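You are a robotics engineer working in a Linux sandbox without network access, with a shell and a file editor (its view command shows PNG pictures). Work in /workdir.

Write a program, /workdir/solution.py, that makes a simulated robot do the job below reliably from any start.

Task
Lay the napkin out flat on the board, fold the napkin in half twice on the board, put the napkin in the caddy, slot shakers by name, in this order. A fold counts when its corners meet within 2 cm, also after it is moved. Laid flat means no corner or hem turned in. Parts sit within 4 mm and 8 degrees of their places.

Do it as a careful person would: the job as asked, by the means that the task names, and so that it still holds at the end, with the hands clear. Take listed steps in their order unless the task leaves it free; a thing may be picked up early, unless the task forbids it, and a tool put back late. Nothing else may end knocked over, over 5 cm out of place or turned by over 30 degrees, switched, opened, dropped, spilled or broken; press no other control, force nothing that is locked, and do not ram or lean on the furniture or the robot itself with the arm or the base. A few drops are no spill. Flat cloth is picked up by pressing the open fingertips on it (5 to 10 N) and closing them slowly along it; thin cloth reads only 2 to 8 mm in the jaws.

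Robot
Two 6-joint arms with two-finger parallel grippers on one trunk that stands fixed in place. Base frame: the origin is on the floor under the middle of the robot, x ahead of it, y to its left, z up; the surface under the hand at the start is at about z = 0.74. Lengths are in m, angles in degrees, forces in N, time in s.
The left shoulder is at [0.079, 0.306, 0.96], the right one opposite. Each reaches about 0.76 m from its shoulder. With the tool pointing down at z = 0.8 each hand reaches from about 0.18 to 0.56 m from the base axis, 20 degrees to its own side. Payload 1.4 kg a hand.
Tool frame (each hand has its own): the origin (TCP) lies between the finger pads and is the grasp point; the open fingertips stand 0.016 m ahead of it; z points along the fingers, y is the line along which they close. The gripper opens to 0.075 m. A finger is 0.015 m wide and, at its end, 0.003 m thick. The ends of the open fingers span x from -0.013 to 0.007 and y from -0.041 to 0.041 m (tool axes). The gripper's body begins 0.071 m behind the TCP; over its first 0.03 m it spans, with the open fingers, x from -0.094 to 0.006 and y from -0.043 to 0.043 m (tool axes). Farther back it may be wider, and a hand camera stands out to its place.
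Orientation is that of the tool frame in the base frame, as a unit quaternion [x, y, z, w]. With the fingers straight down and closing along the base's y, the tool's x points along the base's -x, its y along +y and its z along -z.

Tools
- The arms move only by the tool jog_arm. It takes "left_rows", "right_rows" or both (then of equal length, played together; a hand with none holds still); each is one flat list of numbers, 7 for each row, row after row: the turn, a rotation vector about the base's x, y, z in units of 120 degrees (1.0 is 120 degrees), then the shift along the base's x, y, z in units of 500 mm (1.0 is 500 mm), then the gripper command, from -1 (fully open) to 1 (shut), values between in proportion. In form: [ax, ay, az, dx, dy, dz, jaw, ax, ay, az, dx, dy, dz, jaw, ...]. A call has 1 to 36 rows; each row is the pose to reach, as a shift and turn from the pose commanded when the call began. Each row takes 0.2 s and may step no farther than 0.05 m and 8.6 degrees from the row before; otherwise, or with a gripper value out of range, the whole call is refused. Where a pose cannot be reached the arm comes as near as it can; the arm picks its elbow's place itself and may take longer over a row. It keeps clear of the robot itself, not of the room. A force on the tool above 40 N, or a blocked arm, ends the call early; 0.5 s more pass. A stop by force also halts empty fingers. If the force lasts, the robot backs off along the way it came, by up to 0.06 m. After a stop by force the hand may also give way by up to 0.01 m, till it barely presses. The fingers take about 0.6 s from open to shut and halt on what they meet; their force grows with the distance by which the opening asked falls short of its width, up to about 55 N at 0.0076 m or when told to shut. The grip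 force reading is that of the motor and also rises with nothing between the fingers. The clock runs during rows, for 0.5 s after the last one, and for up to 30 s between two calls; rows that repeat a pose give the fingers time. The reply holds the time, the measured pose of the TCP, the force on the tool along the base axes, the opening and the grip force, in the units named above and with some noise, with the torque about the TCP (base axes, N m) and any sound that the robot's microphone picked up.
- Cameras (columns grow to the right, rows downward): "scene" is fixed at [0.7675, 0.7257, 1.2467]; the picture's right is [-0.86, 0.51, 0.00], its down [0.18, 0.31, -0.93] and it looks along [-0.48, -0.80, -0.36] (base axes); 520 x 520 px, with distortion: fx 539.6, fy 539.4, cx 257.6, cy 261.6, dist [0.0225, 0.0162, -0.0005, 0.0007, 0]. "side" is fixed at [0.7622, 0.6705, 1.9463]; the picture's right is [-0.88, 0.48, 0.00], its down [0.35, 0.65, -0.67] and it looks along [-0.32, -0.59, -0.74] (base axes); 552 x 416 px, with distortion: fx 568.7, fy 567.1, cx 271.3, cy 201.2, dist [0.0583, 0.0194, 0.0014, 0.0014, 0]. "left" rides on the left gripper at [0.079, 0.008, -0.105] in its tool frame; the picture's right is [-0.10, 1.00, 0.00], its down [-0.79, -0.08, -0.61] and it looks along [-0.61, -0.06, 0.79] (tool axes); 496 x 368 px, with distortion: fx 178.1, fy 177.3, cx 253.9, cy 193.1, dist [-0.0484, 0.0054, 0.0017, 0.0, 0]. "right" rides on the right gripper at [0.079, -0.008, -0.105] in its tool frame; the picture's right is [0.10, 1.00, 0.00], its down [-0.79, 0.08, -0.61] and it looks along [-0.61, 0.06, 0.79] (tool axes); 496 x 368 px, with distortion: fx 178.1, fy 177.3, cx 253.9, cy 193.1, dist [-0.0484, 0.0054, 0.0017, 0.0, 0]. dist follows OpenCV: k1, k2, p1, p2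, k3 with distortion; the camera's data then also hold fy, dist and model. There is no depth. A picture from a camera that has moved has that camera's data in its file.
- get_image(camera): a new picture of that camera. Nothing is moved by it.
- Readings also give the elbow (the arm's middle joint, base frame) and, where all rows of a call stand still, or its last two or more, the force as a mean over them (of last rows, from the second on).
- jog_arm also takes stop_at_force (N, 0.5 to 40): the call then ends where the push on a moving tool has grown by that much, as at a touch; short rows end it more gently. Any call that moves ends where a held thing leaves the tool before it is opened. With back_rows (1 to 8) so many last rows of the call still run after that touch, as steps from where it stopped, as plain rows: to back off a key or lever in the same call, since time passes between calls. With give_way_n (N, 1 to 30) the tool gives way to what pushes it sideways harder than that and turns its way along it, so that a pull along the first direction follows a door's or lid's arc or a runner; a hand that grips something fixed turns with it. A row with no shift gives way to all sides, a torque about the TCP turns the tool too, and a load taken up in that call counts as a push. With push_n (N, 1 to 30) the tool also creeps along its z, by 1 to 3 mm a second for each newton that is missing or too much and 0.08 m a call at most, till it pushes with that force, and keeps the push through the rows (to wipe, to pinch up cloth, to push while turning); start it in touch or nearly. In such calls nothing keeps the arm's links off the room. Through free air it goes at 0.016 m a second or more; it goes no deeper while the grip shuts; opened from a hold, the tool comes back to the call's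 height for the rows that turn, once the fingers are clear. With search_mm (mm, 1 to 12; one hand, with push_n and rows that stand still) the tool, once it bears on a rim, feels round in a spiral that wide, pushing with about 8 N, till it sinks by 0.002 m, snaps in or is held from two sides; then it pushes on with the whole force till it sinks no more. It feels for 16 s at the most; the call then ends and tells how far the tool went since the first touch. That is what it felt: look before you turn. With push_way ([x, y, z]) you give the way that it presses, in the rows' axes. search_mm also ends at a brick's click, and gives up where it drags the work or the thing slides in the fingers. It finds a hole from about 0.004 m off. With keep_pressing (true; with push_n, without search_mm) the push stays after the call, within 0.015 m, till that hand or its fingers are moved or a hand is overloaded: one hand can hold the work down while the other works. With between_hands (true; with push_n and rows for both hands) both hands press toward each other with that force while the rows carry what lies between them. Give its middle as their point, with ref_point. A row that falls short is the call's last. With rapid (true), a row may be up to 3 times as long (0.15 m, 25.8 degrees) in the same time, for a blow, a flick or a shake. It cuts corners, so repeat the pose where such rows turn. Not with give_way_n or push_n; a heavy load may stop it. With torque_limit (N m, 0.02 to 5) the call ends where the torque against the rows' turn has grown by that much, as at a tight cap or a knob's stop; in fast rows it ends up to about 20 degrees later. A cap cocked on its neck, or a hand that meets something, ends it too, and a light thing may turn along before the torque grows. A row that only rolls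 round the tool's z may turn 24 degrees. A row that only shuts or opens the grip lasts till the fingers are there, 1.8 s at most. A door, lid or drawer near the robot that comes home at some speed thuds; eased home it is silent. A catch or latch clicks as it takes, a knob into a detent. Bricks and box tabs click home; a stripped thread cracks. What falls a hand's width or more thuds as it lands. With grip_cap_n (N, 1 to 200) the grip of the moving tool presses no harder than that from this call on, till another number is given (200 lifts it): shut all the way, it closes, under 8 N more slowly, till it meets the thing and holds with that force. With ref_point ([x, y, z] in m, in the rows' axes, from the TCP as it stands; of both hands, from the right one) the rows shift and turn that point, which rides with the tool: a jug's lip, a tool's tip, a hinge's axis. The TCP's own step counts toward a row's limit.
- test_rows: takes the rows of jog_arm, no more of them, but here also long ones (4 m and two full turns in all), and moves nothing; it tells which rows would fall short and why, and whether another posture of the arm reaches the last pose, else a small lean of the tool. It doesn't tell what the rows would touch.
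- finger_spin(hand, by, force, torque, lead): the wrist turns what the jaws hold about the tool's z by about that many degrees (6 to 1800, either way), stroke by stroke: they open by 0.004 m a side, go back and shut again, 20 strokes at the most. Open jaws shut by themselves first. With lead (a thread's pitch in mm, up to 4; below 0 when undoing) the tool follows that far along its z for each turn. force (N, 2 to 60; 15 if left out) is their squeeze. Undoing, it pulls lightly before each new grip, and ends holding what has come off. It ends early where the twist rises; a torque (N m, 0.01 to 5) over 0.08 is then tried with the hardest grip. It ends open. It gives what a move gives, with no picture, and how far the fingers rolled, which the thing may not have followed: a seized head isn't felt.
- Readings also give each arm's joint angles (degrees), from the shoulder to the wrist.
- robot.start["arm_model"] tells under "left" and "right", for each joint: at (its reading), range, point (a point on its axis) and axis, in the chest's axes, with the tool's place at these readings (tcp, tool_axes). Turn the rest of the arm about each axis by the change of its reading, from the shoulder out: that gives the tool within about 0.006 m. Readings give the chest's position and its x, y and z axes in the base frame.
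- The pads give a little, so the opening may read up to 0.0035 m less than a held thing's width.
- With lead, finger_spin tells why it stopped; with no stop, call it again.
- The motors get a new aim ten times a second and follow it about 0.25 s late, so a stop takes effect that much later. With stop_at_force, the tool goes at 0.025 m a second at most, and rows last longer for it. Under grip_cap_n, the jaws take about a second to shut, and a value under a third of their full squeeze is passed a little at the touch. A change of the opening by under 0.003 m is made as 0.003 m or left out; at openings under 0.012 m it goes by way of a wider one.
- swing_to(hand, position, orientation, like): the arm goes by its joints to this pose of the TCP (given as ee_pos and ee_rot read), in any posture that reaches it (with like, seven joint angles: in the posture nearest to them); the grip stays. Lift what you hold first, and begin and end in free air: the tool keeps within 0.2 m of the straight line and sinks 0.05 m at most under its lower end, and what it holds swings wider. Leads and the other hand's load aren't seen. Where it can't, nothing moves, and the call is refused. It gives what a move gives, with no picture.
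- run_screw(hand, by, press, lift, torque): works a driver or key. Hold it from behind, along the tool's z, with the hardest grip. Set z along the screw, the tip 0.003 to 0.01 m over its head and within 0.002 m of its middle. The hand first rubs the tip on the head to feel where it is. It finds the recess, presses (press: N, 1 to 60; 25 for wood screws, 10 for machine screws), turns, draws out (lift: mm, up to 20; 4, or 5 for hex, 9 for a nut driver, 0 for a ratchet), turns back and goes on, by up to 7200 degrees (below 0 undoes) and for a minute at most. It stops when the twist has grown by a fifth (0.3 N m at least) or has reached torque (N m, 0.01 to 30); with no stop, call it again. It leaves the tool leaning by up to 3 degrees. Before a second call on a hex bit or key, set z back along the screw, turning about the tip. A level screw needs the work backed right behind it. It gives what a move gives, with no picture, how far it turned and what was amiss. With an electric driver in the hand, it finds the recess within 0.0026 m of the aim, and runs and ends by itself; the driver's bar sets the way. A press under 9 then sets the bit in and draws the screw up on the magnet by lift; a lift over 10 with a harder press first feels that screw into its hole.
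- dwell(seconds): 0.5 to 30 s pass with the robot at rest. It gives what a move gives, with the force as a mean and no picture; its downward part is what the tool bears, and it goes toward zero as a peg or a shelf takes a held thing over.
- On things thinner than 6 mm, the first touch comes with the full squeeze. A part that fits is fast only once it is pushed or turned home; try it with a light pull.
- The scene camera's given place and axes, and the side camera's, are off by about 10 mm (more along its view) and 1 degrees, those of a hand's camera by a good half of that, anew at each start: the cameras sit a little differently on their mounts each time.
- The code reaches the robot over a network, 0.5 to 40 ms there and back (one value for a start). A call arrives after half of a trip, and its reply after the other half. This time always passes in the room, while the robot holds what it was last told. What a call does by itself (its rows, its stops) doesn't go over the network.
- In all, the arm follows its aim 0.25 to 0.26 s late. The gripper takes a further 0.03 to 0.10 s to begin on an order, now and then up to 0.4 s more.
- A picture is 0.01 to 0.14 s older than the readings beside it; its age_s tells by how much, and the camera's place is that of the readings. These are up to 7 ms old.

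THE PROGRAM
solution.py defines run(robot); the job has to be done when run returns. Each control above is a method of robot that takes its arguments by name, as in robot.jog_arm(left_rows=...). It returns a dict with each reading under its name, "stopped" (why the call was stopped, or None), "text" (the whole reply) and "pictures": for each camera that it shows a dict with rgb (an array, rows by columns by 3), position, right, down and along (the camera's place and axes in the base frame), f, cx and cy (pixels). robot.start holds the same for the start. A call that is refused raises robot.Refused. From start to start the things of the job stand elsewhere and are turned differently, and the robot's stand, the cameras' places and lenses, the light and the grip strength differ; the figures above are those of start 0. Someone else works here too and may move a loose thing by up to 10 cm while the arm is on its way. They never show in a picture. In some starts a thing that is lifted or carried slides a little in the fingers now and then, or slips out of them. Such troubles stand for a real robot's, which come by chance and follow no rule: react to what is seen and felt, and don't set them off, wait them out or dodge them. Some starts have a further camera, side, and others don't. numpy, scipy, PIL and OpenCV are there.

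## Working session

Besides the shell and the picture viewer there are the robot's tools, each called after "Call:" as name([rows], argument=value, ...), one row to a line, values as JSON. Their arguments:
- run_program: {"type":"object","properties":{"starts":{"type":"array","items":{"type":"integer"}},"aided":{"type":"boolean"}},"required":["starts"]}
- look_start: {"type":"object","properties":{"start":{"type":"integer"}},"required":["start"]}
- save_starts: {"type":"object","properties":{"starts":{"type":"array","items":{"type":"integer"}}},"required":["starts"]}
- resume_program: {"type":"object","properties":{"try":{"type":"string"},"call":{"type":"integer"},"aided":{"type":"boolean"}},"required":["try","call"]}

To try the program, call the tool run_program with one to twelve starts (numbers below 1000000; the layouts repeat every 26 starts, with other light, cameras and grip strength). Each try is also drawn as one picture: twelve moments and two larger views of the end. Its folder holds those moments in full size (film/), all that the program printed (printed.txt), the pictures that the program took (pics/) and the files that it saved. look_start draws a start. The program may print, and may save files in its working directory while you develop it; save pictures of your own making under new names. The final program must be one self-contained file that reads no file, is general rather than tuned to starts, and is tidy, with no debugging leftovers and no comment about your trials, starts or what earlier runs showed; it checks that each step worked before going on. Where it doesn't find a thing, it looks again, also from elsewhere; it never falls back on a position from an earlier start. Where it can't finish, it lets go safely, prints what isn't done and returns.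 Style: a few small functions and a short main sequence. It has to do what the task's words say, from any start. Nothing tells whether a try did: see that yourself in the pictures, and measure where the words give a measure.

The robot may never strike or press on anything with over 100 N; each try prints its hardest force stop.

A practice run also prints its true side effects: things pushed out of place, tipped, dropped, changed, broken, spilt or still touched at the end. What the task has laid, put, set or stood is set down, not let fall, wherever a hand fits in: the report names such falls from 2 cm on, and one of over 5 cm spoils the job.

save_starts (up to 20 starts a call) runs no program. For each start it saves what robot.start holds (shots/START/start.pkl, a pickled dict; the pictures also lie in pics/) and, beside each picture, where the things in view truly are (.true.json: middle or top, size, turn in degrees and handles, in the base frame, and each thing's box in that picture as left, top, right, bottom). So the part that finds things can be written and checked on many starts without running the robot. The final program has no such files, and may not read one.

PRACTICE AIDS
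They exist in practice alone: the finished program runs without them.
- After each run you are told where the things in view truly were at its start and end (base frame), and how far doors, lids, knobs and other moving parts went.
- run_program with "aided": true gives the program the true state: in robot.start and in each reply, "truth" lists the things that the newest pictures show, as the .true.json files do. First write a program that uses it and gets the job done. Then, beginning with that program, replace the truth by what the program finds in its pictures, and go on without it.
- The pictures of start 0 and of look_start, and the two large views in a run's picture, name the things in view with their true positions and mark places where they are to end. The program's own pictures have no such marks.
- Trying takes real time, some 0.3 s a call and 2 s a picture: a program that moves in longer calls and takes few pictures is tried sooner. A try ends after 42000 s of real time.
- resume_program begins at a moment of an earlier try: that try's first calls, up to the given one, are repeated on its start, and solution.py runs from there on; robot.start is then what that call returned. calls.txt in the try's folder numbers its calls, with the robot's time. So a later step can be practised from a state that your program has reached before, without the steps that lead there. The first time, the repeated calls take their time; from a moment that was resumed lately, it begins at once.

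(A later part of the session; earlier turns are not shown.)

Call:
run_program(starts=[2602,2628,2654,2680,2706,2732,2145,2171,2118,2144,1983,2009], aided=true)

```text
start 2602: the program ran to its end; ended at 293 s after 223 calls; force stops 0; side effects: none; picture: runs/109_start2602/film.png
truly, at the start (base frame, m): napkin middle [0.481, 0.127, 0.775], its own corners [[0.637, 0.094, 0.763], [0.554, 0.27, 0.763], [0.365, 0.101, 0.765], [0.424, -0.023, 0.763]], 45% lying open; board top [0.515, 0.082, 0.762], turned -90.0 degrees; caddy top [0.453, -0.27, 0.746], turned -90.0 degrees; cheese shaker middle [0.625, 0.341, 0.788], turned 95.0 degrees; chili shaker middle [0.319, 0.401, 0.778], turned -155.0 degrees; basil shaker middle [0.598, 0.429, 0.788], turned 10.0 degrees; garlic shaker middle [0.419, 0.372, 0.788], turned -5.0 degrees; fennel shaker middle [0.486, 0.45, 0.788], turned 114.0 degrees; board middle [0.515, 0.082, 0.751], turned -90.0 degrees; caddy middle [0.489, -0.27, 0.755], turned -90.0 degrees; shaker stand middle [0.518, 0.405, 0.753], turned -88.0 degrees
truly, at the end (base frame, m): napkin middle [0.478, -0.291, 0.752], its own corners [[0.38, -0.232, 0.747], [0.416, -0.213, 0.747], [0.442, -0.196, 0.752], [0.37, -0.246, 0.753]], 28% lying open; board top [0.515, 0.082, 0.762], turned -90.0 degrees; caddy top [0.453, -0.27, 0.746], turned -90.0 degrees; cheese shaker middle [0.625, 0.341, 0.788], turned 95.0 degrees; chili shaker middle [0.319, 0.401, 0.778], turned -155.0 degrees; basil shaker middle [0.598, 0.429, 0.788], turned 10.0 degrees; garlic shaker middle [0.419, 0.372, 0.788], turned -5.0 degrees; fennel shaker middle [0.486, 0.45, 0.788], turned 114.0 degrees; caddy middle [0.489, -0.27, 0.755],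 turned -90.0 degrees; shaker stand middle [0.518, 0.405, 0.753], turned -88.0 degrees; board middle [0.515, 0.082, 0.751], turned -90.0 degrees

start 2628: the program ran to its end; ended at 288 s after 212 calls; force stops 0; side effects: none; picture: runs/109_start2628/film.png
truly, at the start (base frame, m): napkin middle [0.481, 0.127, 0.775], its own corners [[0.637, 0.094, 0.763], [0.554, 0.27, 0.763], [0.365, 0.101, 0.765], [0.424, -0.023, 0.763]], 45% lying open; board top [0.515, 0.082, 0.762], turned -90.0 degrees; caddy top [0.453, -0.27, 0.746], turned -90.0 degrees; cheese shaker middle [0.625, 0.341, 0.788], turned 95.0 degrees; chili shaker middle [0.319, 0.401, 0.778], turned -155.0 degrees; basil shaker middle [0.598, 0.429, 0.788], turned 10.0 degrees; garlic shaker middle [0.419, 0.372, 0.788], turned -5.0 degrees; fennel shaker middle [0.486, 0.45, 0.788], turned 114.0 degrees; board middle [0.515, 0.082, 0.751], turned -90.0 degrees; shaker stand middle [0.518, 0.405, 0.753], turned -88.0 degrees; caddy middle [0.489, -0.27, 0.755], turned -90.0 degrees
truly, at the end (base frame, m): napkin middle [0.504, 0.017, 0.767], its own corners [[0.41, 0.07, 0.765], [0.4, 0.046, 0.763], [0.419, 0.084, 0.767], [0.42, 0.067, 0.78]], 26% lying open; board top [0.515, 0.082, 0.762], turned -90.0 degrees; caddy top [0.453, -0.27, 0.746], turned -90.0 degrees; cheese shaker middle [0.625, 0.341, 0.788], turned 95.0 degrees; chili shaker middle [0.319, 0.401, 0.778], turned -155.0 degrees; basil shaker middle [0.598, 0.429, 0.788], turned 10.0 degrees; garlic shaker middle [0.419, 0.372, 0.788], turned -5.0 degrees; fennel shaker middle [0.486, 0.45, 0.788], turned 114.0 degrees; caddy middle [0.489, -0.27, 0.755], turned -90.0 degrees; shaker stand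 middle [0.518, 0.405, 0.753], turned -88.0 degrees; board middle [0.515, 0.082, 0.751], turned -90.0 degrees

start 2654: the program ran to its end; ended at 300 s after 220 calls; force stops 0; side effects: none; picture: runs/109_start2654/film.png
truly, at the start (base frame, m): napkin middle [0.481, 0.127, 0.775], its own corners [[0.637, 0.094, 0.763], [0.554, 0.27, 0.763], [0.365, 0.101, 0.765], [0.424, -0.023, 0.763]], 45% lying open; board top [0.515, 0.082, 0.762], turned -90.0 degrees; caddy top [0.453, -0.27, 0.746], turned -90.0 degrees; cheese shaker middle [0.625, 0.341, 0.788], turned 95.0 degrees; chili shaker middle [0.319, 0.401, 0.778], turned -155.0 degrees; basil shaker middle [0.598, 0.429, 0.788], turned 10.0 degrees; garlic shaker middle [0.419, 0.372, 0.788], turned -5.0 degrees; fennel shaker middle [0.486, 0.45, 0.788], turned 114.0 degrees; board middle [0.515, 0.082, 0.751], turned -90.0 degrees; shaker stand middle [0.518, 0.405, 0.753], turned -88.0 degrees; caddy middle [0.489, -0.27, 0.755], turned -90.0 degrees
truly, at the end (base frame, m): napkin middle [0.495, 0.022, 0.767], its own corners [[0.421, 0.099, 0.764], [0.423, 0.103, 0.764], [0.424, 0.103, 0.763], [0.426, 0.074, 0.78]], 25% lying open; board top [0.515, 0.082, 0.762], turned -90.0 degrees; caddy top [0.453, -0.27, 0.746], turned -90.0 degrees; cheese shaker middle [0.625, 0.341, 0.788], turned 95.0 degrees; chili shaker middle [0.319, 0.401, 0.778], turned -155.0 degrees; basil shaker middle [0.598, 0.429, 0.788], turned 10.0 degrees; garlic shaker middle [0.419, 0.372, 0.788], turned -5.0 degrees; fennel shaker middle [0.486, 0.45, 0.788], turned 114.0 degrees; caddy middle [0.489, -0.27, 0.755], turned -90.0 degrees; shaker stand middle [0.518, 0.405, 0.753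], turned -88.0 degrees; board middle [0.515, 0.082, 0.751], turned -90.0 degrees

start 2680: the program ran to its end; ended at 311 s after 222 calls; force stops 0; side effects: none; picture: runs/109_start2680/film.png
truly, at the start (base frame, m): napkin middle [0.481, 0.127, 0.775], its own corners [[0.637, 0.095, 0.763], [0.554, 0.27, 0.763], [0.365, 0.101, 0.765], [0.424, -0.023, 0.763]], 45% lying open; board top [0.515, 0.082, 0.762], turned -90.0 degrees; caddy top [0.453, -0.27, 0.746], turned -90.0 degrees; cheese shaker middle [0.625, 0.342, 0.788], turned 95.0 degrees; chili shaker middle [0.319, 0.401, 0.778], turned -155.0 degrees; basil shaker middle [0.598, 0.429, 0.788], turned 10.0 degrees; garlic shaker middle [0.419, 0.372, 0.788], turned -5.0 degrees; fennel shaker middle [0.486, 0.45, 0.788], turned 114.0 degrees; board middle [0.515, 0.082, 0.751], turned -90.0 degrees; caddy middle [0.489, -0.27, 0.755], turned -90.0 degrees; shaker stand middle [0.518, 0.405, 0.753], turned -88.0 degrees
truly, at the end (base frame, m): napkin middle [0.463, -0.292, 0.754], its own corners [[0.377, -0.25, 0.75], [0.39, -0.204, 0.749], [0.432, -0.197, 0.747], [0.394, -0.247, 0.753]], 25% lying open; board top [0.515, 0.082, 0.762], turned -90.0 degrees; caddy top [0.453, -0.27, 0.746], turned -90.0 degrees; cheese shaker middle [0.625, 0.342, 0.788], turned 95.0 degrees; chili shaker middle [0.319, 0.401, 0.778], turned -155.0 degrees; basil shaker middle [0.598, 0.429, 0.788], turned 10.0 degrees; garlic shaker middle [0.419, 0.372, 0.788], turned -5.0 degrees; fennel shaker middle [0.486, 0.45, 0.788], turned 114.0 degrees; caddy middle [0.489, -0.27, 0.755], turned -90.0 degrees; shaker stand middle [0.518, 0.405, 0.753], turned -88.0 degrees; board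 middle [0.515, 0.082, 0.751], turned -90.0 degrees

start 2706: the program ran to its end; ended at 294 s after 215 calls; force stops 0; side effects: none; picture: runs/109_start2706/film.png
truly, at the start (base frame, m): napkin middle [0.481, 0.127, 0.775], its own corners [[0.637, 0.095, 0.763], [0.554, 0.27, 0.763], [0.365, 0.101, 0.765], [0.424, -0.023, 0.763]], 45% lying open; board top [0.515, 0.082, 0.762], turned -90.0 degrees; caddy top [0.453, -0.27, 0.746], turned -90.0 degrees; cheese shaker middle [0.625, 0.342, 0.788], turned 95.0 degrees; chili shaker middle [0.319, 0.401, 0.778], turned -155.0 degrees; basil shaker middle [0.598, 0.429, 0.788], turned 10.0 degrees; garlic shaker middle [0.419, 0.372, 0.788], turned -5.0 degrees; fennel shaker middle [0.486, 0.45, 0.788], turned 114.0 degrees; board middle [0.515, 0.082, 0.751], turned -90.0 degrees; caddy middle [0.489, -0.27, 0.755], turned -90.0 degrees; shaker stand middle [0.518, 0.405, 0.753], turned -88.0 degrees
truly, at the end (base frame, m): napkin middle [0.493, 0.039, 0.768], its own corners [[0.398, 0.095, 0.769], [0.401, 0.106, 0.763], [0.417, 0.103, 0.763], [0.414, 0.091, 0.776]], 26% lying open; board top [0.515, 0.082, 0.762], turned -90.0 degrees; caddy top [0.453, -0.27, 0.746], turned -90.0 degrees; cheese shaker middle [0.625, 0.342, 0.788], turned 95.0 degrees; chili shaker middle [0.319, 0.401, 0.778], turned -155.0 degrees; basil shaker middle [0.598, 0.429, 0.788], turned 10.0 degrees; garlic shaker middle [0.419, 0.372, 0.788], turned -5.0 degrees; fennel shaker middle [0.486, 0.45, 0.788], turned 114.0 degrees; caddy middle [0.489, -0.27, 0.755], turned -90.0 degrees; shaker stand middle [0.518, 0.405, 0.753], turned -88.0 degrees; board middle [0.515, 0.082, 0.751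], turned -90.0 degrees

start 2732: the program ran to its end; ended at 305 s after 221 calls; force stops 0; side effects: none; picture: runs/109_start2732/film.png
truly, at the start (base frame, m): napkin middle [0.481, 0.127, 0.775], its own corners [[0.637, 0.095, 0.763], [0.554, 0.27, 0.763], [0.365, 0.101, 0.765], [0.424, -0.023, 0.763]], 45% lying open; board top [0.515, 0.082, 0.762], turned -90.0 degrees; caddy top [0.453, -0.27, 0.746], turned -90.0 degrees; cheese shaker middle [0.625, 0.342, 0.788], turned 95.0 degrees; chili shaker middle [0.319, 0.401, 0.778], turned -155.0 degrees; basil shaker middle [0.598, 0.429, 0.788], turned 10.0 degrees; garlic shaker middle [0.419, 0.372, 0.788], turned -5.0 degrees; fennel shaker middle [0.486, 0.45, 0.788], turned 114.0 degrees; board middle [0.515, 0.082, 0.751], turned -90.0 degrees; caddy middle [0.489, -0.27, 0.755], turned -90.0 degrees; shaker stand middle [0.518, 0.405, 0.753], turned -88.0 degrees
truly, at the end (base frame, m): napkin middle [0.497, 0.039, 0.766], its own corners [[0.416, 0.105, 0.772], [0.414, 0.12, 0.766], [0.43, 0.118, 0.763], [0.427, 0.092, 0.77]], 27% lying open; board top [0.515, 0.082, 0.762], turned -90.0 degrees; caddy top [0.453, -0.27, 0.746], turned -90.0 degrees; cheese shaker middle [0.625, 0.342, 0.788], turned 95.0 degrees; chili shaker middle [0.319, 0.401, 0.778], turned -155.0 degrees; basil shaker middle [0.598, 0.429, 0.788], turned 10.0 degrees; garlic shaker middle [0.419, 0.372, 0.788], turned -5.0 degrees; fennel shaker middle [0.486, 0.45, 0.788], turned 114.0 degrees; caddy middle [0.489, -0.27, 0.755], turned -90.0 degrees; shaker stand middle [0.518, 0.405, 0.753], turned -88.0 degrees; board middle [0.515, 0.082, 0.751], turned -90.0 degrees

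start 2145: the program ran to its end; ended at 264 s after 197 calls; force stops 0; side effects: none; picture: runs/109_start2145/film.png
truly, at the start (base frame, m): napkin middle [0.485, -0.249, 0.775], its own corners [[0.631, -0.287, 0.775], [0.559, -0.107, 0.763], [0.364, -0.266, 0.763], [0.414, -0.395, 0.763]], 45% lying open; board top [0.44, -0.26, 0.762], turned -90.0 degrees; caddy top [0.403, -0.62, 0.746], turned -90.0 degrees; cheese shaker middle [0.613, 0.032, 0.778], turned -3.0 degrees; chili shaker middle [0.294, 0.038, 0.788], turned -175.0 degrees; basil shaker middle [0.501, 0.108, 0.788], turned -110.0 degrees; garlic shaker middle [0.396, 0.016, 0.788], turned -109.0 degrees; fennel shaker middle [0.419, 0.124, 0.788], turned -2.0 degrees; board middle [0.44, -0.26, 0.751], turned -90.0 degrees; shaker stand middle [0.421, 0.095, 0.753], turned -81.0 degrees
truly, at the end (base frame, m): napkin middle [0.47, -0.231, 0.773], its own corners [[0.356, -0.225, 0.763], [0.424, -0.27, 0.772], [0.428, -0.296, 0.775], [0.384, -0.243, 0.765]], 19% lying open; board top [0.44, -0.26, 0.762], turned -90.0 degrees; caddy top [0.403, -0.62, 0.746], turned -90.0 degrees; cheese shaker middle [0.613, 0.032, 0.778], turned -3.0 degrees; chili shaker middle [0.294, 0.038, 0.788], turned -175.0 degrees; basil shaker middle [0.501, 0.108, 0.788], turned -110.0 degrees; garlic shaker middle [0.361, 0.06, 0.768], turned -142.0 degrees; fennel shaker middle [0.419, 0.124, 0.788], turned -2.0 degrees; board middle [0.44, -0.26, 0.751], turned -90.0 degrees; shaker stand middle [0.421, 0.095, 0.753], turned -81.0 degrees; caddy middle [0.439, -0.62, 0.755], turned -90.0 degrees

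start 2171: the program ran to its end; ended at 329 s after 245 calls; force stops 0; side effects: none; picture: runs/109_start2171/film.png
truly, at the start (base frame, m): napkin middle [0.485, -0.249, 0.775], its own corners [[0.631, -0.287, 0.775], [0.559, -0.107, 0.763], [0.364, -0.266, 0.763], [0.414, -0.396, 0.763]], 45% lying open; board top [0.44, -0.26, 0.762], turned -90.0 degrees; caddy top [0.403, -0.62, 0.746], turned -90.0 degrees; cheese shaker middle [0.613, 0.032, 0.778], turned -3.0 degrees; chili shaker middle [0.294, 0.038, 0.788], turned -175.0 degrees; basil shaker middle [0.501, 0.108, 0.788], turned -110.0 degrees; garlic shaker middle [0.396, 0.016, 0.788], turned -109.0 degrees; fennel shaker middle [0.419, 0.124, 0.788], turned -2.0 degrees; board middle [0.44, -0.26, 0.751], turned -90.0 degrees; caddy middle [0.439, -0.62, 0.755], turned -90.0 degrees; shaker stand middle [0.421, 0.095, 0.753], turned -81.0 degrees
truly, at the end (base frame, m): napkin middle [0.483, -0.219, 0.772], its own corners [[0.398, -0.265, 0.763], [0.403, -0.274, 0.763], [0.391, -0.275, 0.763], [0.471, -0.305, 0.773]], 25% lying open; board top [0.44, -0.26, 0.762], turned -90.0 degrees; caddy top [0.403, -0.62, 0.746], turned -90.0 degrees; cheese shaker middle [0.613, 0.032, 0.778], turned -3.0 degrees; chili shaker middle [0.294, 0.038, 0.788], turned -175.0 degrees; basil shaker middle [0.501, 0.108, 0.788], turned -110.0 degrees; garlic shaker middle [0.36, 0.059, 0.768], turned -139.0 degrees; fennel shaker middle [0.419, 0.124, 0.788], turned -2.0 degrees; board middle [0.44, -0.26, 0.751], turned -90.0 degrees; shaker stand middle [0.421, 0.095, 0.753], turned -81.0 degrees; caddy middle [0.439, -0.62, 0.755], turned -90.0 degrees

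start 2118: the program ran to its end; ended at 355 s after 266 calls; force stops 0; side effects: none; picture: runs/109_start2118/film.png
truly, at the start (base frame, m): napkin middle [0.54, -0.223, 0.775], its own corners [[0.684, -0.269, 0.776], [0.621, -0.086, 0.763], [0.422, -0.236, 0.763], [0.463, -0.364, 0.763]], 44% lying open; board top [0.509, -0.205, 0.762], turned -90.0 degrees; caddy top [0.453, -0.57, 0.746], turned -90.0 degrees; cheese shaker middle [0.634, 0.085, 0.788], turned 60.0 degrees; chili shaker middle [0.331, 0.137, 0.778], turned -65.0 degrees; basil shaker middle [0.643, 0.159, 0.788], turned -4.0 degrees; garlic shaker middle [0.459, 0.07, 0.788], turned 27.0 degrees; fennel shaker middle [0.48, 0.173, 0.788], turned 136.0 degrees; board middle [0.509, -0.205, 0.751], turned -90.0 degrees; shaker stand middle [0.537, 0.142, 0.753], turned -86.0 degrees
truly, at the end (base frame, m): napkin middle [0.424, -0.549, 0.758], its own corners [[0.354, -0.66, 0.748], [0.374, -0.655, 0.748], [0.385, -0.664, 0.763], [0.479, -0.43, 0.75]], 30% lying open; board top [0.509, -0.205, 0.762], turned -90.0 degrees; caddy top [0.453, -0.57, 0.746], turned -90.0 degrees; cheese shaker middle [0.634, 0.085, 0.788], turned 60.0 degrees; chili shaker middle [0.331, 0.137, 0.778], turned -65.0 degrees; basil shaker middle [0.643, 0.159, 0.788], turned -4.0 degrees; garlic shaker middle [0.459, 0.07, 0.788], turned 27.0 degrees; fennel shaker middle [0.48, 0.173, 0.788], turned 136.0 degrees; caddy middle [0.489, -0.57, 0.755], turned -90.0 degrees; board middle [0.509, -0.205, 0.751], turned -90.0 degrees

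start 2144: the program ran to its end; ended at 262 s after 193 calls; force stops 0; side effects: none; picture: runs/109_start2144/film.png
truly, at the start (base frame, m): napkin middle [0.54, -0.223, 0.775], its own corners [[0.684, -0.269, 0.776], [0.621, -0.086, 0.763], [0.422, -0.236, 0.763], [0.463, -0.364, 0.763]], 44% lying open; board top [0.509, -0.205, 0.762], turned -90.0 degrees; caddy top [0.453, -0.57, 0.746], turned -90.0 degrees; cheese shaker middle [0.634, 0.085, 0.788], turned 60.0 degrees; chili shaker middle [0.331, 0.137, 0.778], turned -65.0 degrees; basil shaker middle [0.643, 0.159, 0.788], turned -4.0 degrees; garlic shaker middle [0.459, 0.07, 0.788], turned 27.0 degrees; fennel shaker middle [0.48, 0.173, 0.788], turned 136.0 degrees; board middle [0.509, -0.205, 0.751], turned -90.0 degrees; shaker stand middle [0.537, 0.142, 0.753], turned -86.0 degrees
truly, at the end (base frame, m): napkin middle [0.461, -0.197, 0.774], its own corners [[0.344, -0.254, 0.763], [0.375, -0.252, 0.775], [0.39, -0.263, 0.78], [0.508, -0.239, 0.763]], 24% lying open; board top [0.509, -0.205, 0.762], turned -90.0 degrees; caddy top [0.453, -0.57, 0.746], turned -90.0 degrees; cheese shaker middle [0.634, 0.085, 0.788], turned 60.0 degrees; chili shaker middle [0.331, 0.137, 0.778], turned -65.0 degrees; basil shaker middle [0.643, 0.159, 0.788], turned -4.0 degrees; garlic shaker middle [0.459, 0.07, 0.788], turned 27.0 degrees; fennel shaker middle [0.48, 0.173, 0.788], turned 136.0 degrees; board middle [0.509, -0.205, 0.751], turned -90.0 degrees; shaker stand middle [0.537, 0.142, 0.753], turned -86.0 degrees; caddy middle [0.489, -0.57, 0.755], turned -90.0 degrees

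start 1983: the program ran to its end; ended at 333 s after 257 calls; force stops 0; side effects: none; picture: runs/109_start1983/film.png
truly, at the start (base frame, m): napkin middle [0.411, 0.031, 0.775], its own corners [[0.547, -0.047, 0.777], [0.526, 0.146, 0.763], [0.293, 0.042, 0.763], [0.308, -0.086, 0.763]], 43% lying open; board top [0.409, -0.005, 0.762], turned -90.0 degrees; caddy top [0.353, -0.37, 0.746], turned -90.0 degrees; cheese shaker middle [0.482, 0.283, 0.788], turned 172.0 degrees; chili shaker middle [0.281, 0.364, 0.788], turned -1.0 degrees; basil shaker middle [0.501, 0.37, 0.788], turned 93.0 degrees; garlic shaker middle [0.351, 0.264, 0.788], turned 51.0 degrees; fennel shaker middle [0.422, 0.32, 0.788], turned 15.0 degrees; board middle [0.409, -0.005, 0.751], turned -90.0 degrees; shaker stand middle [0.411, 0.341, 0.753], turned -86.0 degrees; caddy middle [0.389, -0.37, 0.755], turned -90.0 degrees
truly, at the end (base frame, m): napkin middle [0.325, -0.303, 0.765], its own corners [[0.306, -0.198, 0.763], [0.246, -0.445, 0.747], [0.273, -0.448, 0.747], [0.354, -0.226, 0.753]], 33% lying open; board top [0.409, -0.005, 0.762], turned -90.0 degrees; caddy top [0.353, -0.37, 0.746], turned -90.0 degrees; cheese shaker middle [0.482, 0.283, 0.788], turned 172.0 degrees; chili shaker middle [0.281, 0.364, 0.788], turned -1.0 degrees; basil shaker middle [0.501, 0.37, 0.788], turned 93.0 degrees; garlic shaker middle [0.351, 0.264, 0.788], turned 51.0 degrees; fennel shaker middle [0.422, 0.32, 0.788], turned 15.0 degrees; caddy middle [0.389, -0.37, 0.755], turned -90.0 degrees; shaker stand middle [0.411, 0.341, 0.753], turned -86.0 degrees; board middle [0.409, -0.005, 0.751], turned -90.0 degrees

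start 2009: the program ran to its end; ended at 266 s after 197 calls; force stops 0; side effects: none; picture: runs/109_start2009/film.png
truly, at the start (base frame, m): napkin middle [0.411, 0.032, 0.775], its own corners [[0.547, -0.046, 0.777], [0.526, 0.146, 0.763], [0.293, 0.043, 0.763], [0.308, -0.086, 0.763]], 43% lying open; board top [0.409, -0.005, 0.762], turned -90.0 degrees; caddy top [0.353, -0.37, 0.746], turned -90.0 degrees; cheese shaker middle [0.482, 0.283, 0.788], turned 172.0 degrees; chili shaker middle [0.281, 0.364, 0.788], turned -1.0 degrees; basil shaker middle [0.501, 0.371, 0.788], turned 93.0 degrees; garlic shaker middle [0.351, 0.264, 0.788], turned 51.0 degrees; fennel shaker middle [0.422, 0.321, 0.788], turned 15.0 degrees; board middle [0.409, -0.005, 0.751], turned -90.0 degrees; shaker stand middle [0.411, 0.341, 0.753], turned -86.0 degrees; caddy middle [0.389, -0.37, 0.755], turned -90.0 degrees
truly, at the end (base frame, m): napkin middle [0.385, 0.05, 0.768], its own corners [[0.288, -0.015, 0.764], [0.29, 0.014, 0.763], [0.293, 0.005, 0.763], [0.362, -0.06, 0.771]], 32% lying open; board top [0.409, -0.005, 0.762], turned -90.0 degrees; caddy top [0.353, -0.37, 0.746], turned -90.0 degrees; cheese shaker middle [0.482, 0.283, 0.788], turned 172.0 degrees; chili shaker middle [0.281, 0.364, 0.788], turned -1.0 degrees; basil shaker middle [0.501, 0.371, 0.788], turned 93.0 degrees; garlic shaker middle [0.351, 0.264, 0.788], turned 51.0 degrees; fennel shaker middle [0.422, 0.321, 0.788], turned 15.0 degrees; board middle [0.409, -0.005, 0.751], turned -90.0 degrees; shaker stand middle [0.411, 0.341, 0.753], turned -86.0 degrees; caddy middle [0.389, -0.37, 0.755], turned -90.0 degrees
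```

```bash
cd /workdir && ls && ls runs | tail -15 && wc -l parts/*.py exp/p16.py exp/base.py exp/wrap.py && cat build.sh
```

```text
__pycache__
build.sh
dev
exp
last.sh
parts
pics
runs
shots
show.py
solution.py
start0
tmp
108_start2524
108_start2550
108_start2576
109_start1983
109_start2009
109_start2118
109_start2144
109_start2145
109_start2171
109_start2602
109_start2628
109_start2654
109_start2680
109_start2706
109_start2732
  139 parts/10_geometry.py
  213 parts/20_view.py
   96 parts/30_world.py
  236 parts/40_rig.py
  103 parts/50_napkin_sight.py
  265 parts/60_cloth.py
  123 parts/70_shaker_sight.py
  176 parts/80_shakers.py
  121 exp/p16.py
   26 exp/base.py
   91 exp/wrap.py
 1589 total
#!/bin/bash
# usage: build.sh [experiment file]; without one, builds the plain program
cd /workdir
if [ -n "$1" ]; then cat parts/*.py dev/debug.py "$@" > solution.py; else cat parts/*.py > solution.py; fi
python3 -m py_compile solution.py && wc -l solution.py
```

```bash
cd /workdir && cat exp/p16.py
```

```text
def grip_on(rig, hand, pinch, corner, hem):
    inset = (pinch.middle + pinch.drift * pinch.bite - corner) @ hem[:3, :3] * [1, 1, 0]
    R = hem[:3, :3].T @ rig.tool(hand)[:3, :3]
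    return pose(inset - R @ TIP, R)
def pick_up_f(rig, pinches, height, force):
    global pressing
    old = pressing; pressing = lambda n: old(force)
    try: return pick_up(rig, pinches, height)
    finally: pressing = old
def carry(rig, napkin, opened, V):
    kind = V.get("carry", "closed")
    angle = opened + 180 if kind == "closed" else opened
    corner = napkin.corners[np.argmax((napkin.corners - napkin.middle) @ direction(angle))]
    out = unit(corner - napkin.middle); way = direction(45 + 90 * round((heading_of(out) - 45) / 90))
    middle = compartment(rig)[:3, 3]; end = middle + 0.1 * way; end[0] = max(end[0], 0.235)
    hand = min(HANDS, key=lambda hand: max(rig.distance(hand, corner), rig.distance(hand, end)))
    if kind == "closed": pinch = hem_pinch(corner, out, 0.035, 45 if out[0] * out[1] < 0 else -45)
    else:
        corner = open_corner(napkin, opened)[0]; pinch = hem_pinch(corner - 0.006 * out, out, 0.04, 45 if out[0] * out[1] < 0 else -45)
    log("carry", kind, hand, round(heading_of(out)), round(pinch.heading))
    ok = pick_up_f(rig, {hand: pinch}, 0.024, 10); probe("heldC")
    if ok:
        heading = pinch.heading + wrap(heading_of(way) - heading_of(out))
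        if V.get("hang"):
            start = at_height(rig.tip(hand), BOARD_Z)
            path = [start - 0.04 * out + 0.12 * UP, start - 0.1 * out + 0.25 * UP] + [end - a * way + z * UP for a, z in ((0.24, 0.27), (0.2, 0.2), (0.09, 0.14), (0.03, 0.07), (0, 0.014))]
            rig.go({hand: [tool_pose(p, h) for p, h in zip(path, [pinch.heading] * 2 + [heading])]}, 0.12); probe("hung")
            rig.go({hand: [tool_pose(p, heading) for p in path[3:]]}, 0.08)
        else:
            sx = np.sign(way[0])
            path = [at_height(rig.tip(hand), 0.79)] + list(apply(compartment(rig), [(-0.04 * sx, 0.12, 0.049), (-0.0 * sx, 0.01, 0.034)])) + [end + 0.014 * UP]
            rig.go({hand: [tool_pose(p, h) for p, h in zip(path, (pinch.heading, heading - 25 * sx, heading - 10 * sx, heading))]}, 0.08)
        probe("carried")
    rig.grip({hand: 0.04}, rows=4); rig.rise([hand], CLEAR_Z, 0.1); rig.busy.clear()
    v = rig.look_at(hand, middle, 0.97, 0); note(rig, "caddy", [v], None, middle)

def open_corner(n, opened):
    yaw = opened + wrap(n.yaw + 45 - opened, 90)
    near = n.outline[np.linalg.norm(n.outline - n.farthest(direction(yaw)), axis=1) < 0.08]
    normals = [direction(yaw + a) for a in (45, -45)]
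    return at_height(sum((near @ v).max() * v for v in normals), BOARD_Z), normals

BASE = [(-0.065, 0, 0.3), (0.005, 0, 0.255), (0.07, 0, 0.195), (0.13, 0, 0.14)]
LANDINGS = dict(base={}, Ahigh=dict(roll=20), Ehigh=dict(roll=-20), fast=dict(speed=0.24), toA=dict(side=-0.05), toE=dict(side=0.05), tight=dict(sep=0.012), slack=dict(sep=-0.02),
                drag=dict(steps=[(-0.09, 0, 0.28), (-0.04, 0, 0.245), (0.06, 0, 0.235), (0.14, 0, 0.16)]), plunge=dict(steps=[(-0.04, 0, 0.3), (-0.02, 0, 0.25), (0.0, 0, 0.2), (0.13, 0, 0.14)]),
                Afront=dict(yaw=-25), Efront=dict(yaw=25), Ehigh2=dict(roll=-35))
def hands_at(rig, grips, sep, frames, speed=0.1):
    stop = rig.go({hand: [f @ shifted(T, side_of(hand) * sep / 2 * LEFT) for f in frames] for hand, T in grips.items()}, speed)
    if stop: log("stop", stop)
def landing(rig, grips, sep, place, s, L, name):
    steps = [(-0.09, 0, 0.335)] + L.get("steps", BASE)
    frames = [place @ pose(np.add(p, [0, s * L.get("side", 0) * w2, 0]), turn(np.radians([s * L.get("roll", 0) * w, 0, s * L.get("yaw", 0) * w]))) for p, w, w2 in zip(steps, (1, 1, 1, 0.7, 0), (1, 1, 0.5, 0, 0))]
    sep += L.get("sep", 0); pair = (2, 1) if s > 0 else (3, 0)
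    hands_at(rig, grips, sep, frames[:1], 0.15); rig.grip({h: 0.0 for h in HANDS}, rows=2)
    C = truth_now(rig); hang = (C[pair[0]] - C[pair[1]]) * [1, s, 1]
    hands_at(rig, grips, sep, frames[1:], L.get("speed", 0.1))
    C = truth_now(rig); off = (C[pair[0]] - C[pair[1]]) * [1, s, 1]
    if name in ("base", "Ehigh", "Ahigh"): snap2("l" + name)
    log("LAND", name, (off * 1000).round().astype(int).tolist(), "hang", (hang * 1000).round().astype(int).tolist(), "at", ((C[pair[1]] - place[:3, 3]) * [1000, 1000 * s, 1000]).round().astype(int).tolist(), "sep", int(1000 * np.linalg.norm(rig.tip("left") - rig.tip("right"))))
def lay2(rig, grips, sep, place, s, V):
    a = "left" if s > 0 else "right"; yaw = heading_of(place[:3, 0])
    for steps in ([(0.06, 0.095), (0.03, 0.07)], [(0.012, 0.035), (0, 0.014)]):
        seen = napkin_on_board(rig, [rig.look(hand) for hand in HANDS])
        below = {hand: seen.farthest(direction(yaw + 135 * side_of(hand))) for hand in HANDS}
        hem = hem_frame(below)[:3, :3]; corner, normals = open_corner(seen, yaw + 135 * s)
        log("below", [((c - board_top(rig)[:3, 3])[:2] * 1000).round().tolist() for c in list(below.values()) + [corner]], "wished", ((place - board_top(rig))[:2, 3] * 1000).round())
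        hands_at(rig, grips, sep, [pose(corner, hem) @ pose([x + 0.002, -s * (sep / 2 + 0.004), z]) for x, z in steps], 0.06)
    rig.settle({hand: pose(corner, hem) @ shifted(T, [0.002, side_of(hand) * sep / 2 - s * (sep / 2 + 0.004), 0.014]) for hand, T in grips.items()}); probe("placed2")
def fold_again(rig, strip, V):
    s = page_side(rig)
    near_hand = "left" if s > 0 else "right"; far_hand = other(near_hand)
    for attempt, (inset, bite) in enumerate([(0.02, 0.064), (0.022, 0.068)] if V.get("comp") else [(0.014, 0.054), (0.017, 0.06)]):
        C = strip.corners
        corners = dict(zip((near_hand, far_hand), (C[2], C[3]) if s > 0 else (C[1], C[0])))
        hem = hem_frame(corners); yaw = heading_of(hem[:3, 0])
        pa = pleat(corners[near_hand], direction(yaw - 45 * s), 45 * s, inset, bite)
        pe = hem_pinch(corners[far_hand], -direction(yaw + 45 * s), V.get("d", 0.032), 45 * s, 0.002)
        pinches = {near_hand: pa, far_hand: pe}
        ok = pick_up(rig, {near_hand: pa}, 0.014); probe("heldA")
        if ok and 0.0018 <= rig.gap(near_hand) < 0.005:
            T = leaned(tool_pose(at_height(pa.middle, BOARD_Z + 0.01), pa.heading), np.cross(direction(-25 * s), UP) * np.radians(V.get("lean", 30)))
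            rig.go({near_hand: T}, 0.1)
            rig.openings[far_hand] = pe.bite; rig.travel({far_hand: shifted(pe.pose(rig, far_hand), 0.07 * UP)})
            seen = napkin_on_board(rig, [rig.look(far_hand)])
            E = seen.farthest(-direction(yaw + 45 * s)) if seen else corners[far_hand]; log("E moved", ((E - corners[far_hand]) * 1000).round())
            if np.linalg.norm(E - corners[far_hand]) < 0.045:
                corners[far_hand] = E; pe = pinches[far_hand] = hem_pinch(E, -direction(yaw + 45 * s), V.get("d", 0.032), 45 * s, 0.002)
            if pick_up(rig, {far_hand: pe}, 0.012): break
        let_go(rig, pinches); TAG[0] = "strip"; strip = see_napkin(rig); result(rig, "again"); TAG[0] = "fold2"
    else: return None
    probe("heldE")
    hem = hem_frame(corners) @ pose([0, 0, 0], turn(np.radians(yaw - heading_of(hem_frame(corners)[:3, 0])) * UP))
    grips = {hand: grip_on(rig, hand, pinch, corners[hand], hem) for hand, pinch in pinches.items()}
    R = hem[:3, :3].T @ tool_pose(np.zeros(3), pe.heading)[:3, :3]
    grips[far_hand] = pose(apply(grips[far_hand], TIP) - R @ TIP, R)
    sep = V.get("width", 0.156)
    middle = onto_board(rig, np.array([0.41, 0, BOARD_Z]), 0.145)
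    place = pose(middle - 0.055 * AHEAD)
    low, top = hem @ pose([0.04, 0, 0.15]), place @ pose([-0.09, 0, 0.335])
    hands_at(rig, grips, sep, [between(low, top, t) for t in (0, 0.25, 0.5, 0.75, 1)]); probe("top2")
    for name in V["land"] + ["base"]:
        if holds_cloth(rig, HANDS): landing(rig, grips, sep, place, s, LANDINGS[name], name)
    if holds_cloth(rig, HANDS):
        hands_at(rig, grips, sep, [place @ pose([0.09, 0, 0.115])]); lay2(rig, grips, sep, place, s, V)
    let_go(rig, pinches)
    return 135 * s

L1, L2 = ["Ahigh", "Ehigh", "fast", "toA", "toE", "tight", "base"], ["drag", "plunge", "Afront", "Efront", "Ehigh2", "slack", "base"]
L3 = ["fast", "toA", "tight", "drag", "plunge", "Ahigh", "base"]
VARIANTS = {2602: dict(land=L1, hang=1), 2628: dict(land=L2), 2654: dict(land=L1, comp=1), 2680: dict(land=L2, comp=1, hang=1), 2706: dict(land=L1, comp=1, hang=1), 2732: dict(land=L2, comp=1),
            2145: dict(land=L3, hang=1), 2171: dict(land=L3, comp=1, carry="open"), 2118: dict(land=L3, carry="open"), 2144: dict(land=L3, comp=1, hang=1), 1983: dict(land=L1, comp=1, carry="open"), 2009: dict(land=L2, hang=1)}
def experiment(robot):
    V = VARIANTS[START]; PAR.update(left=(0.002, 0.011, 0), right=(-0.005, -0.002, 0)); log("V", {k: v for k, v in V.items() if k != "land"}); CAP[0] = 200
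    rig = Rig(robot); survey(rig); RIG[:] = [rig]
    if V.get("comp"): PAR.update(dict(left=(0.006, 0.018, 0), right=(0.001, 0.004, 0)) if page_side(rig) > 0 else dict(left=(0.012, 0.008, 0), right=(-0.003, -0.008, 0)))
    n = lay_flat(rig); log("FLAT"); CAP[0] = 420
    while not fold_by_corners(rig, push_away(rig, n)): n = lay_flat(rig)
    TAG[0] = "strip"; n = see_napkin(rig); result(rig, "strip")
    TAG[0] = "fold2"; opened = fold_again(rig, n, V); TAG[0] = "square"; n = see_napkin(rig); result(rig, "square")
    if opened is not None and spread(truth("napkin", "own_corners")) < 70:
        carry(rig, n, opened, V); result(rig, "caddy")
```

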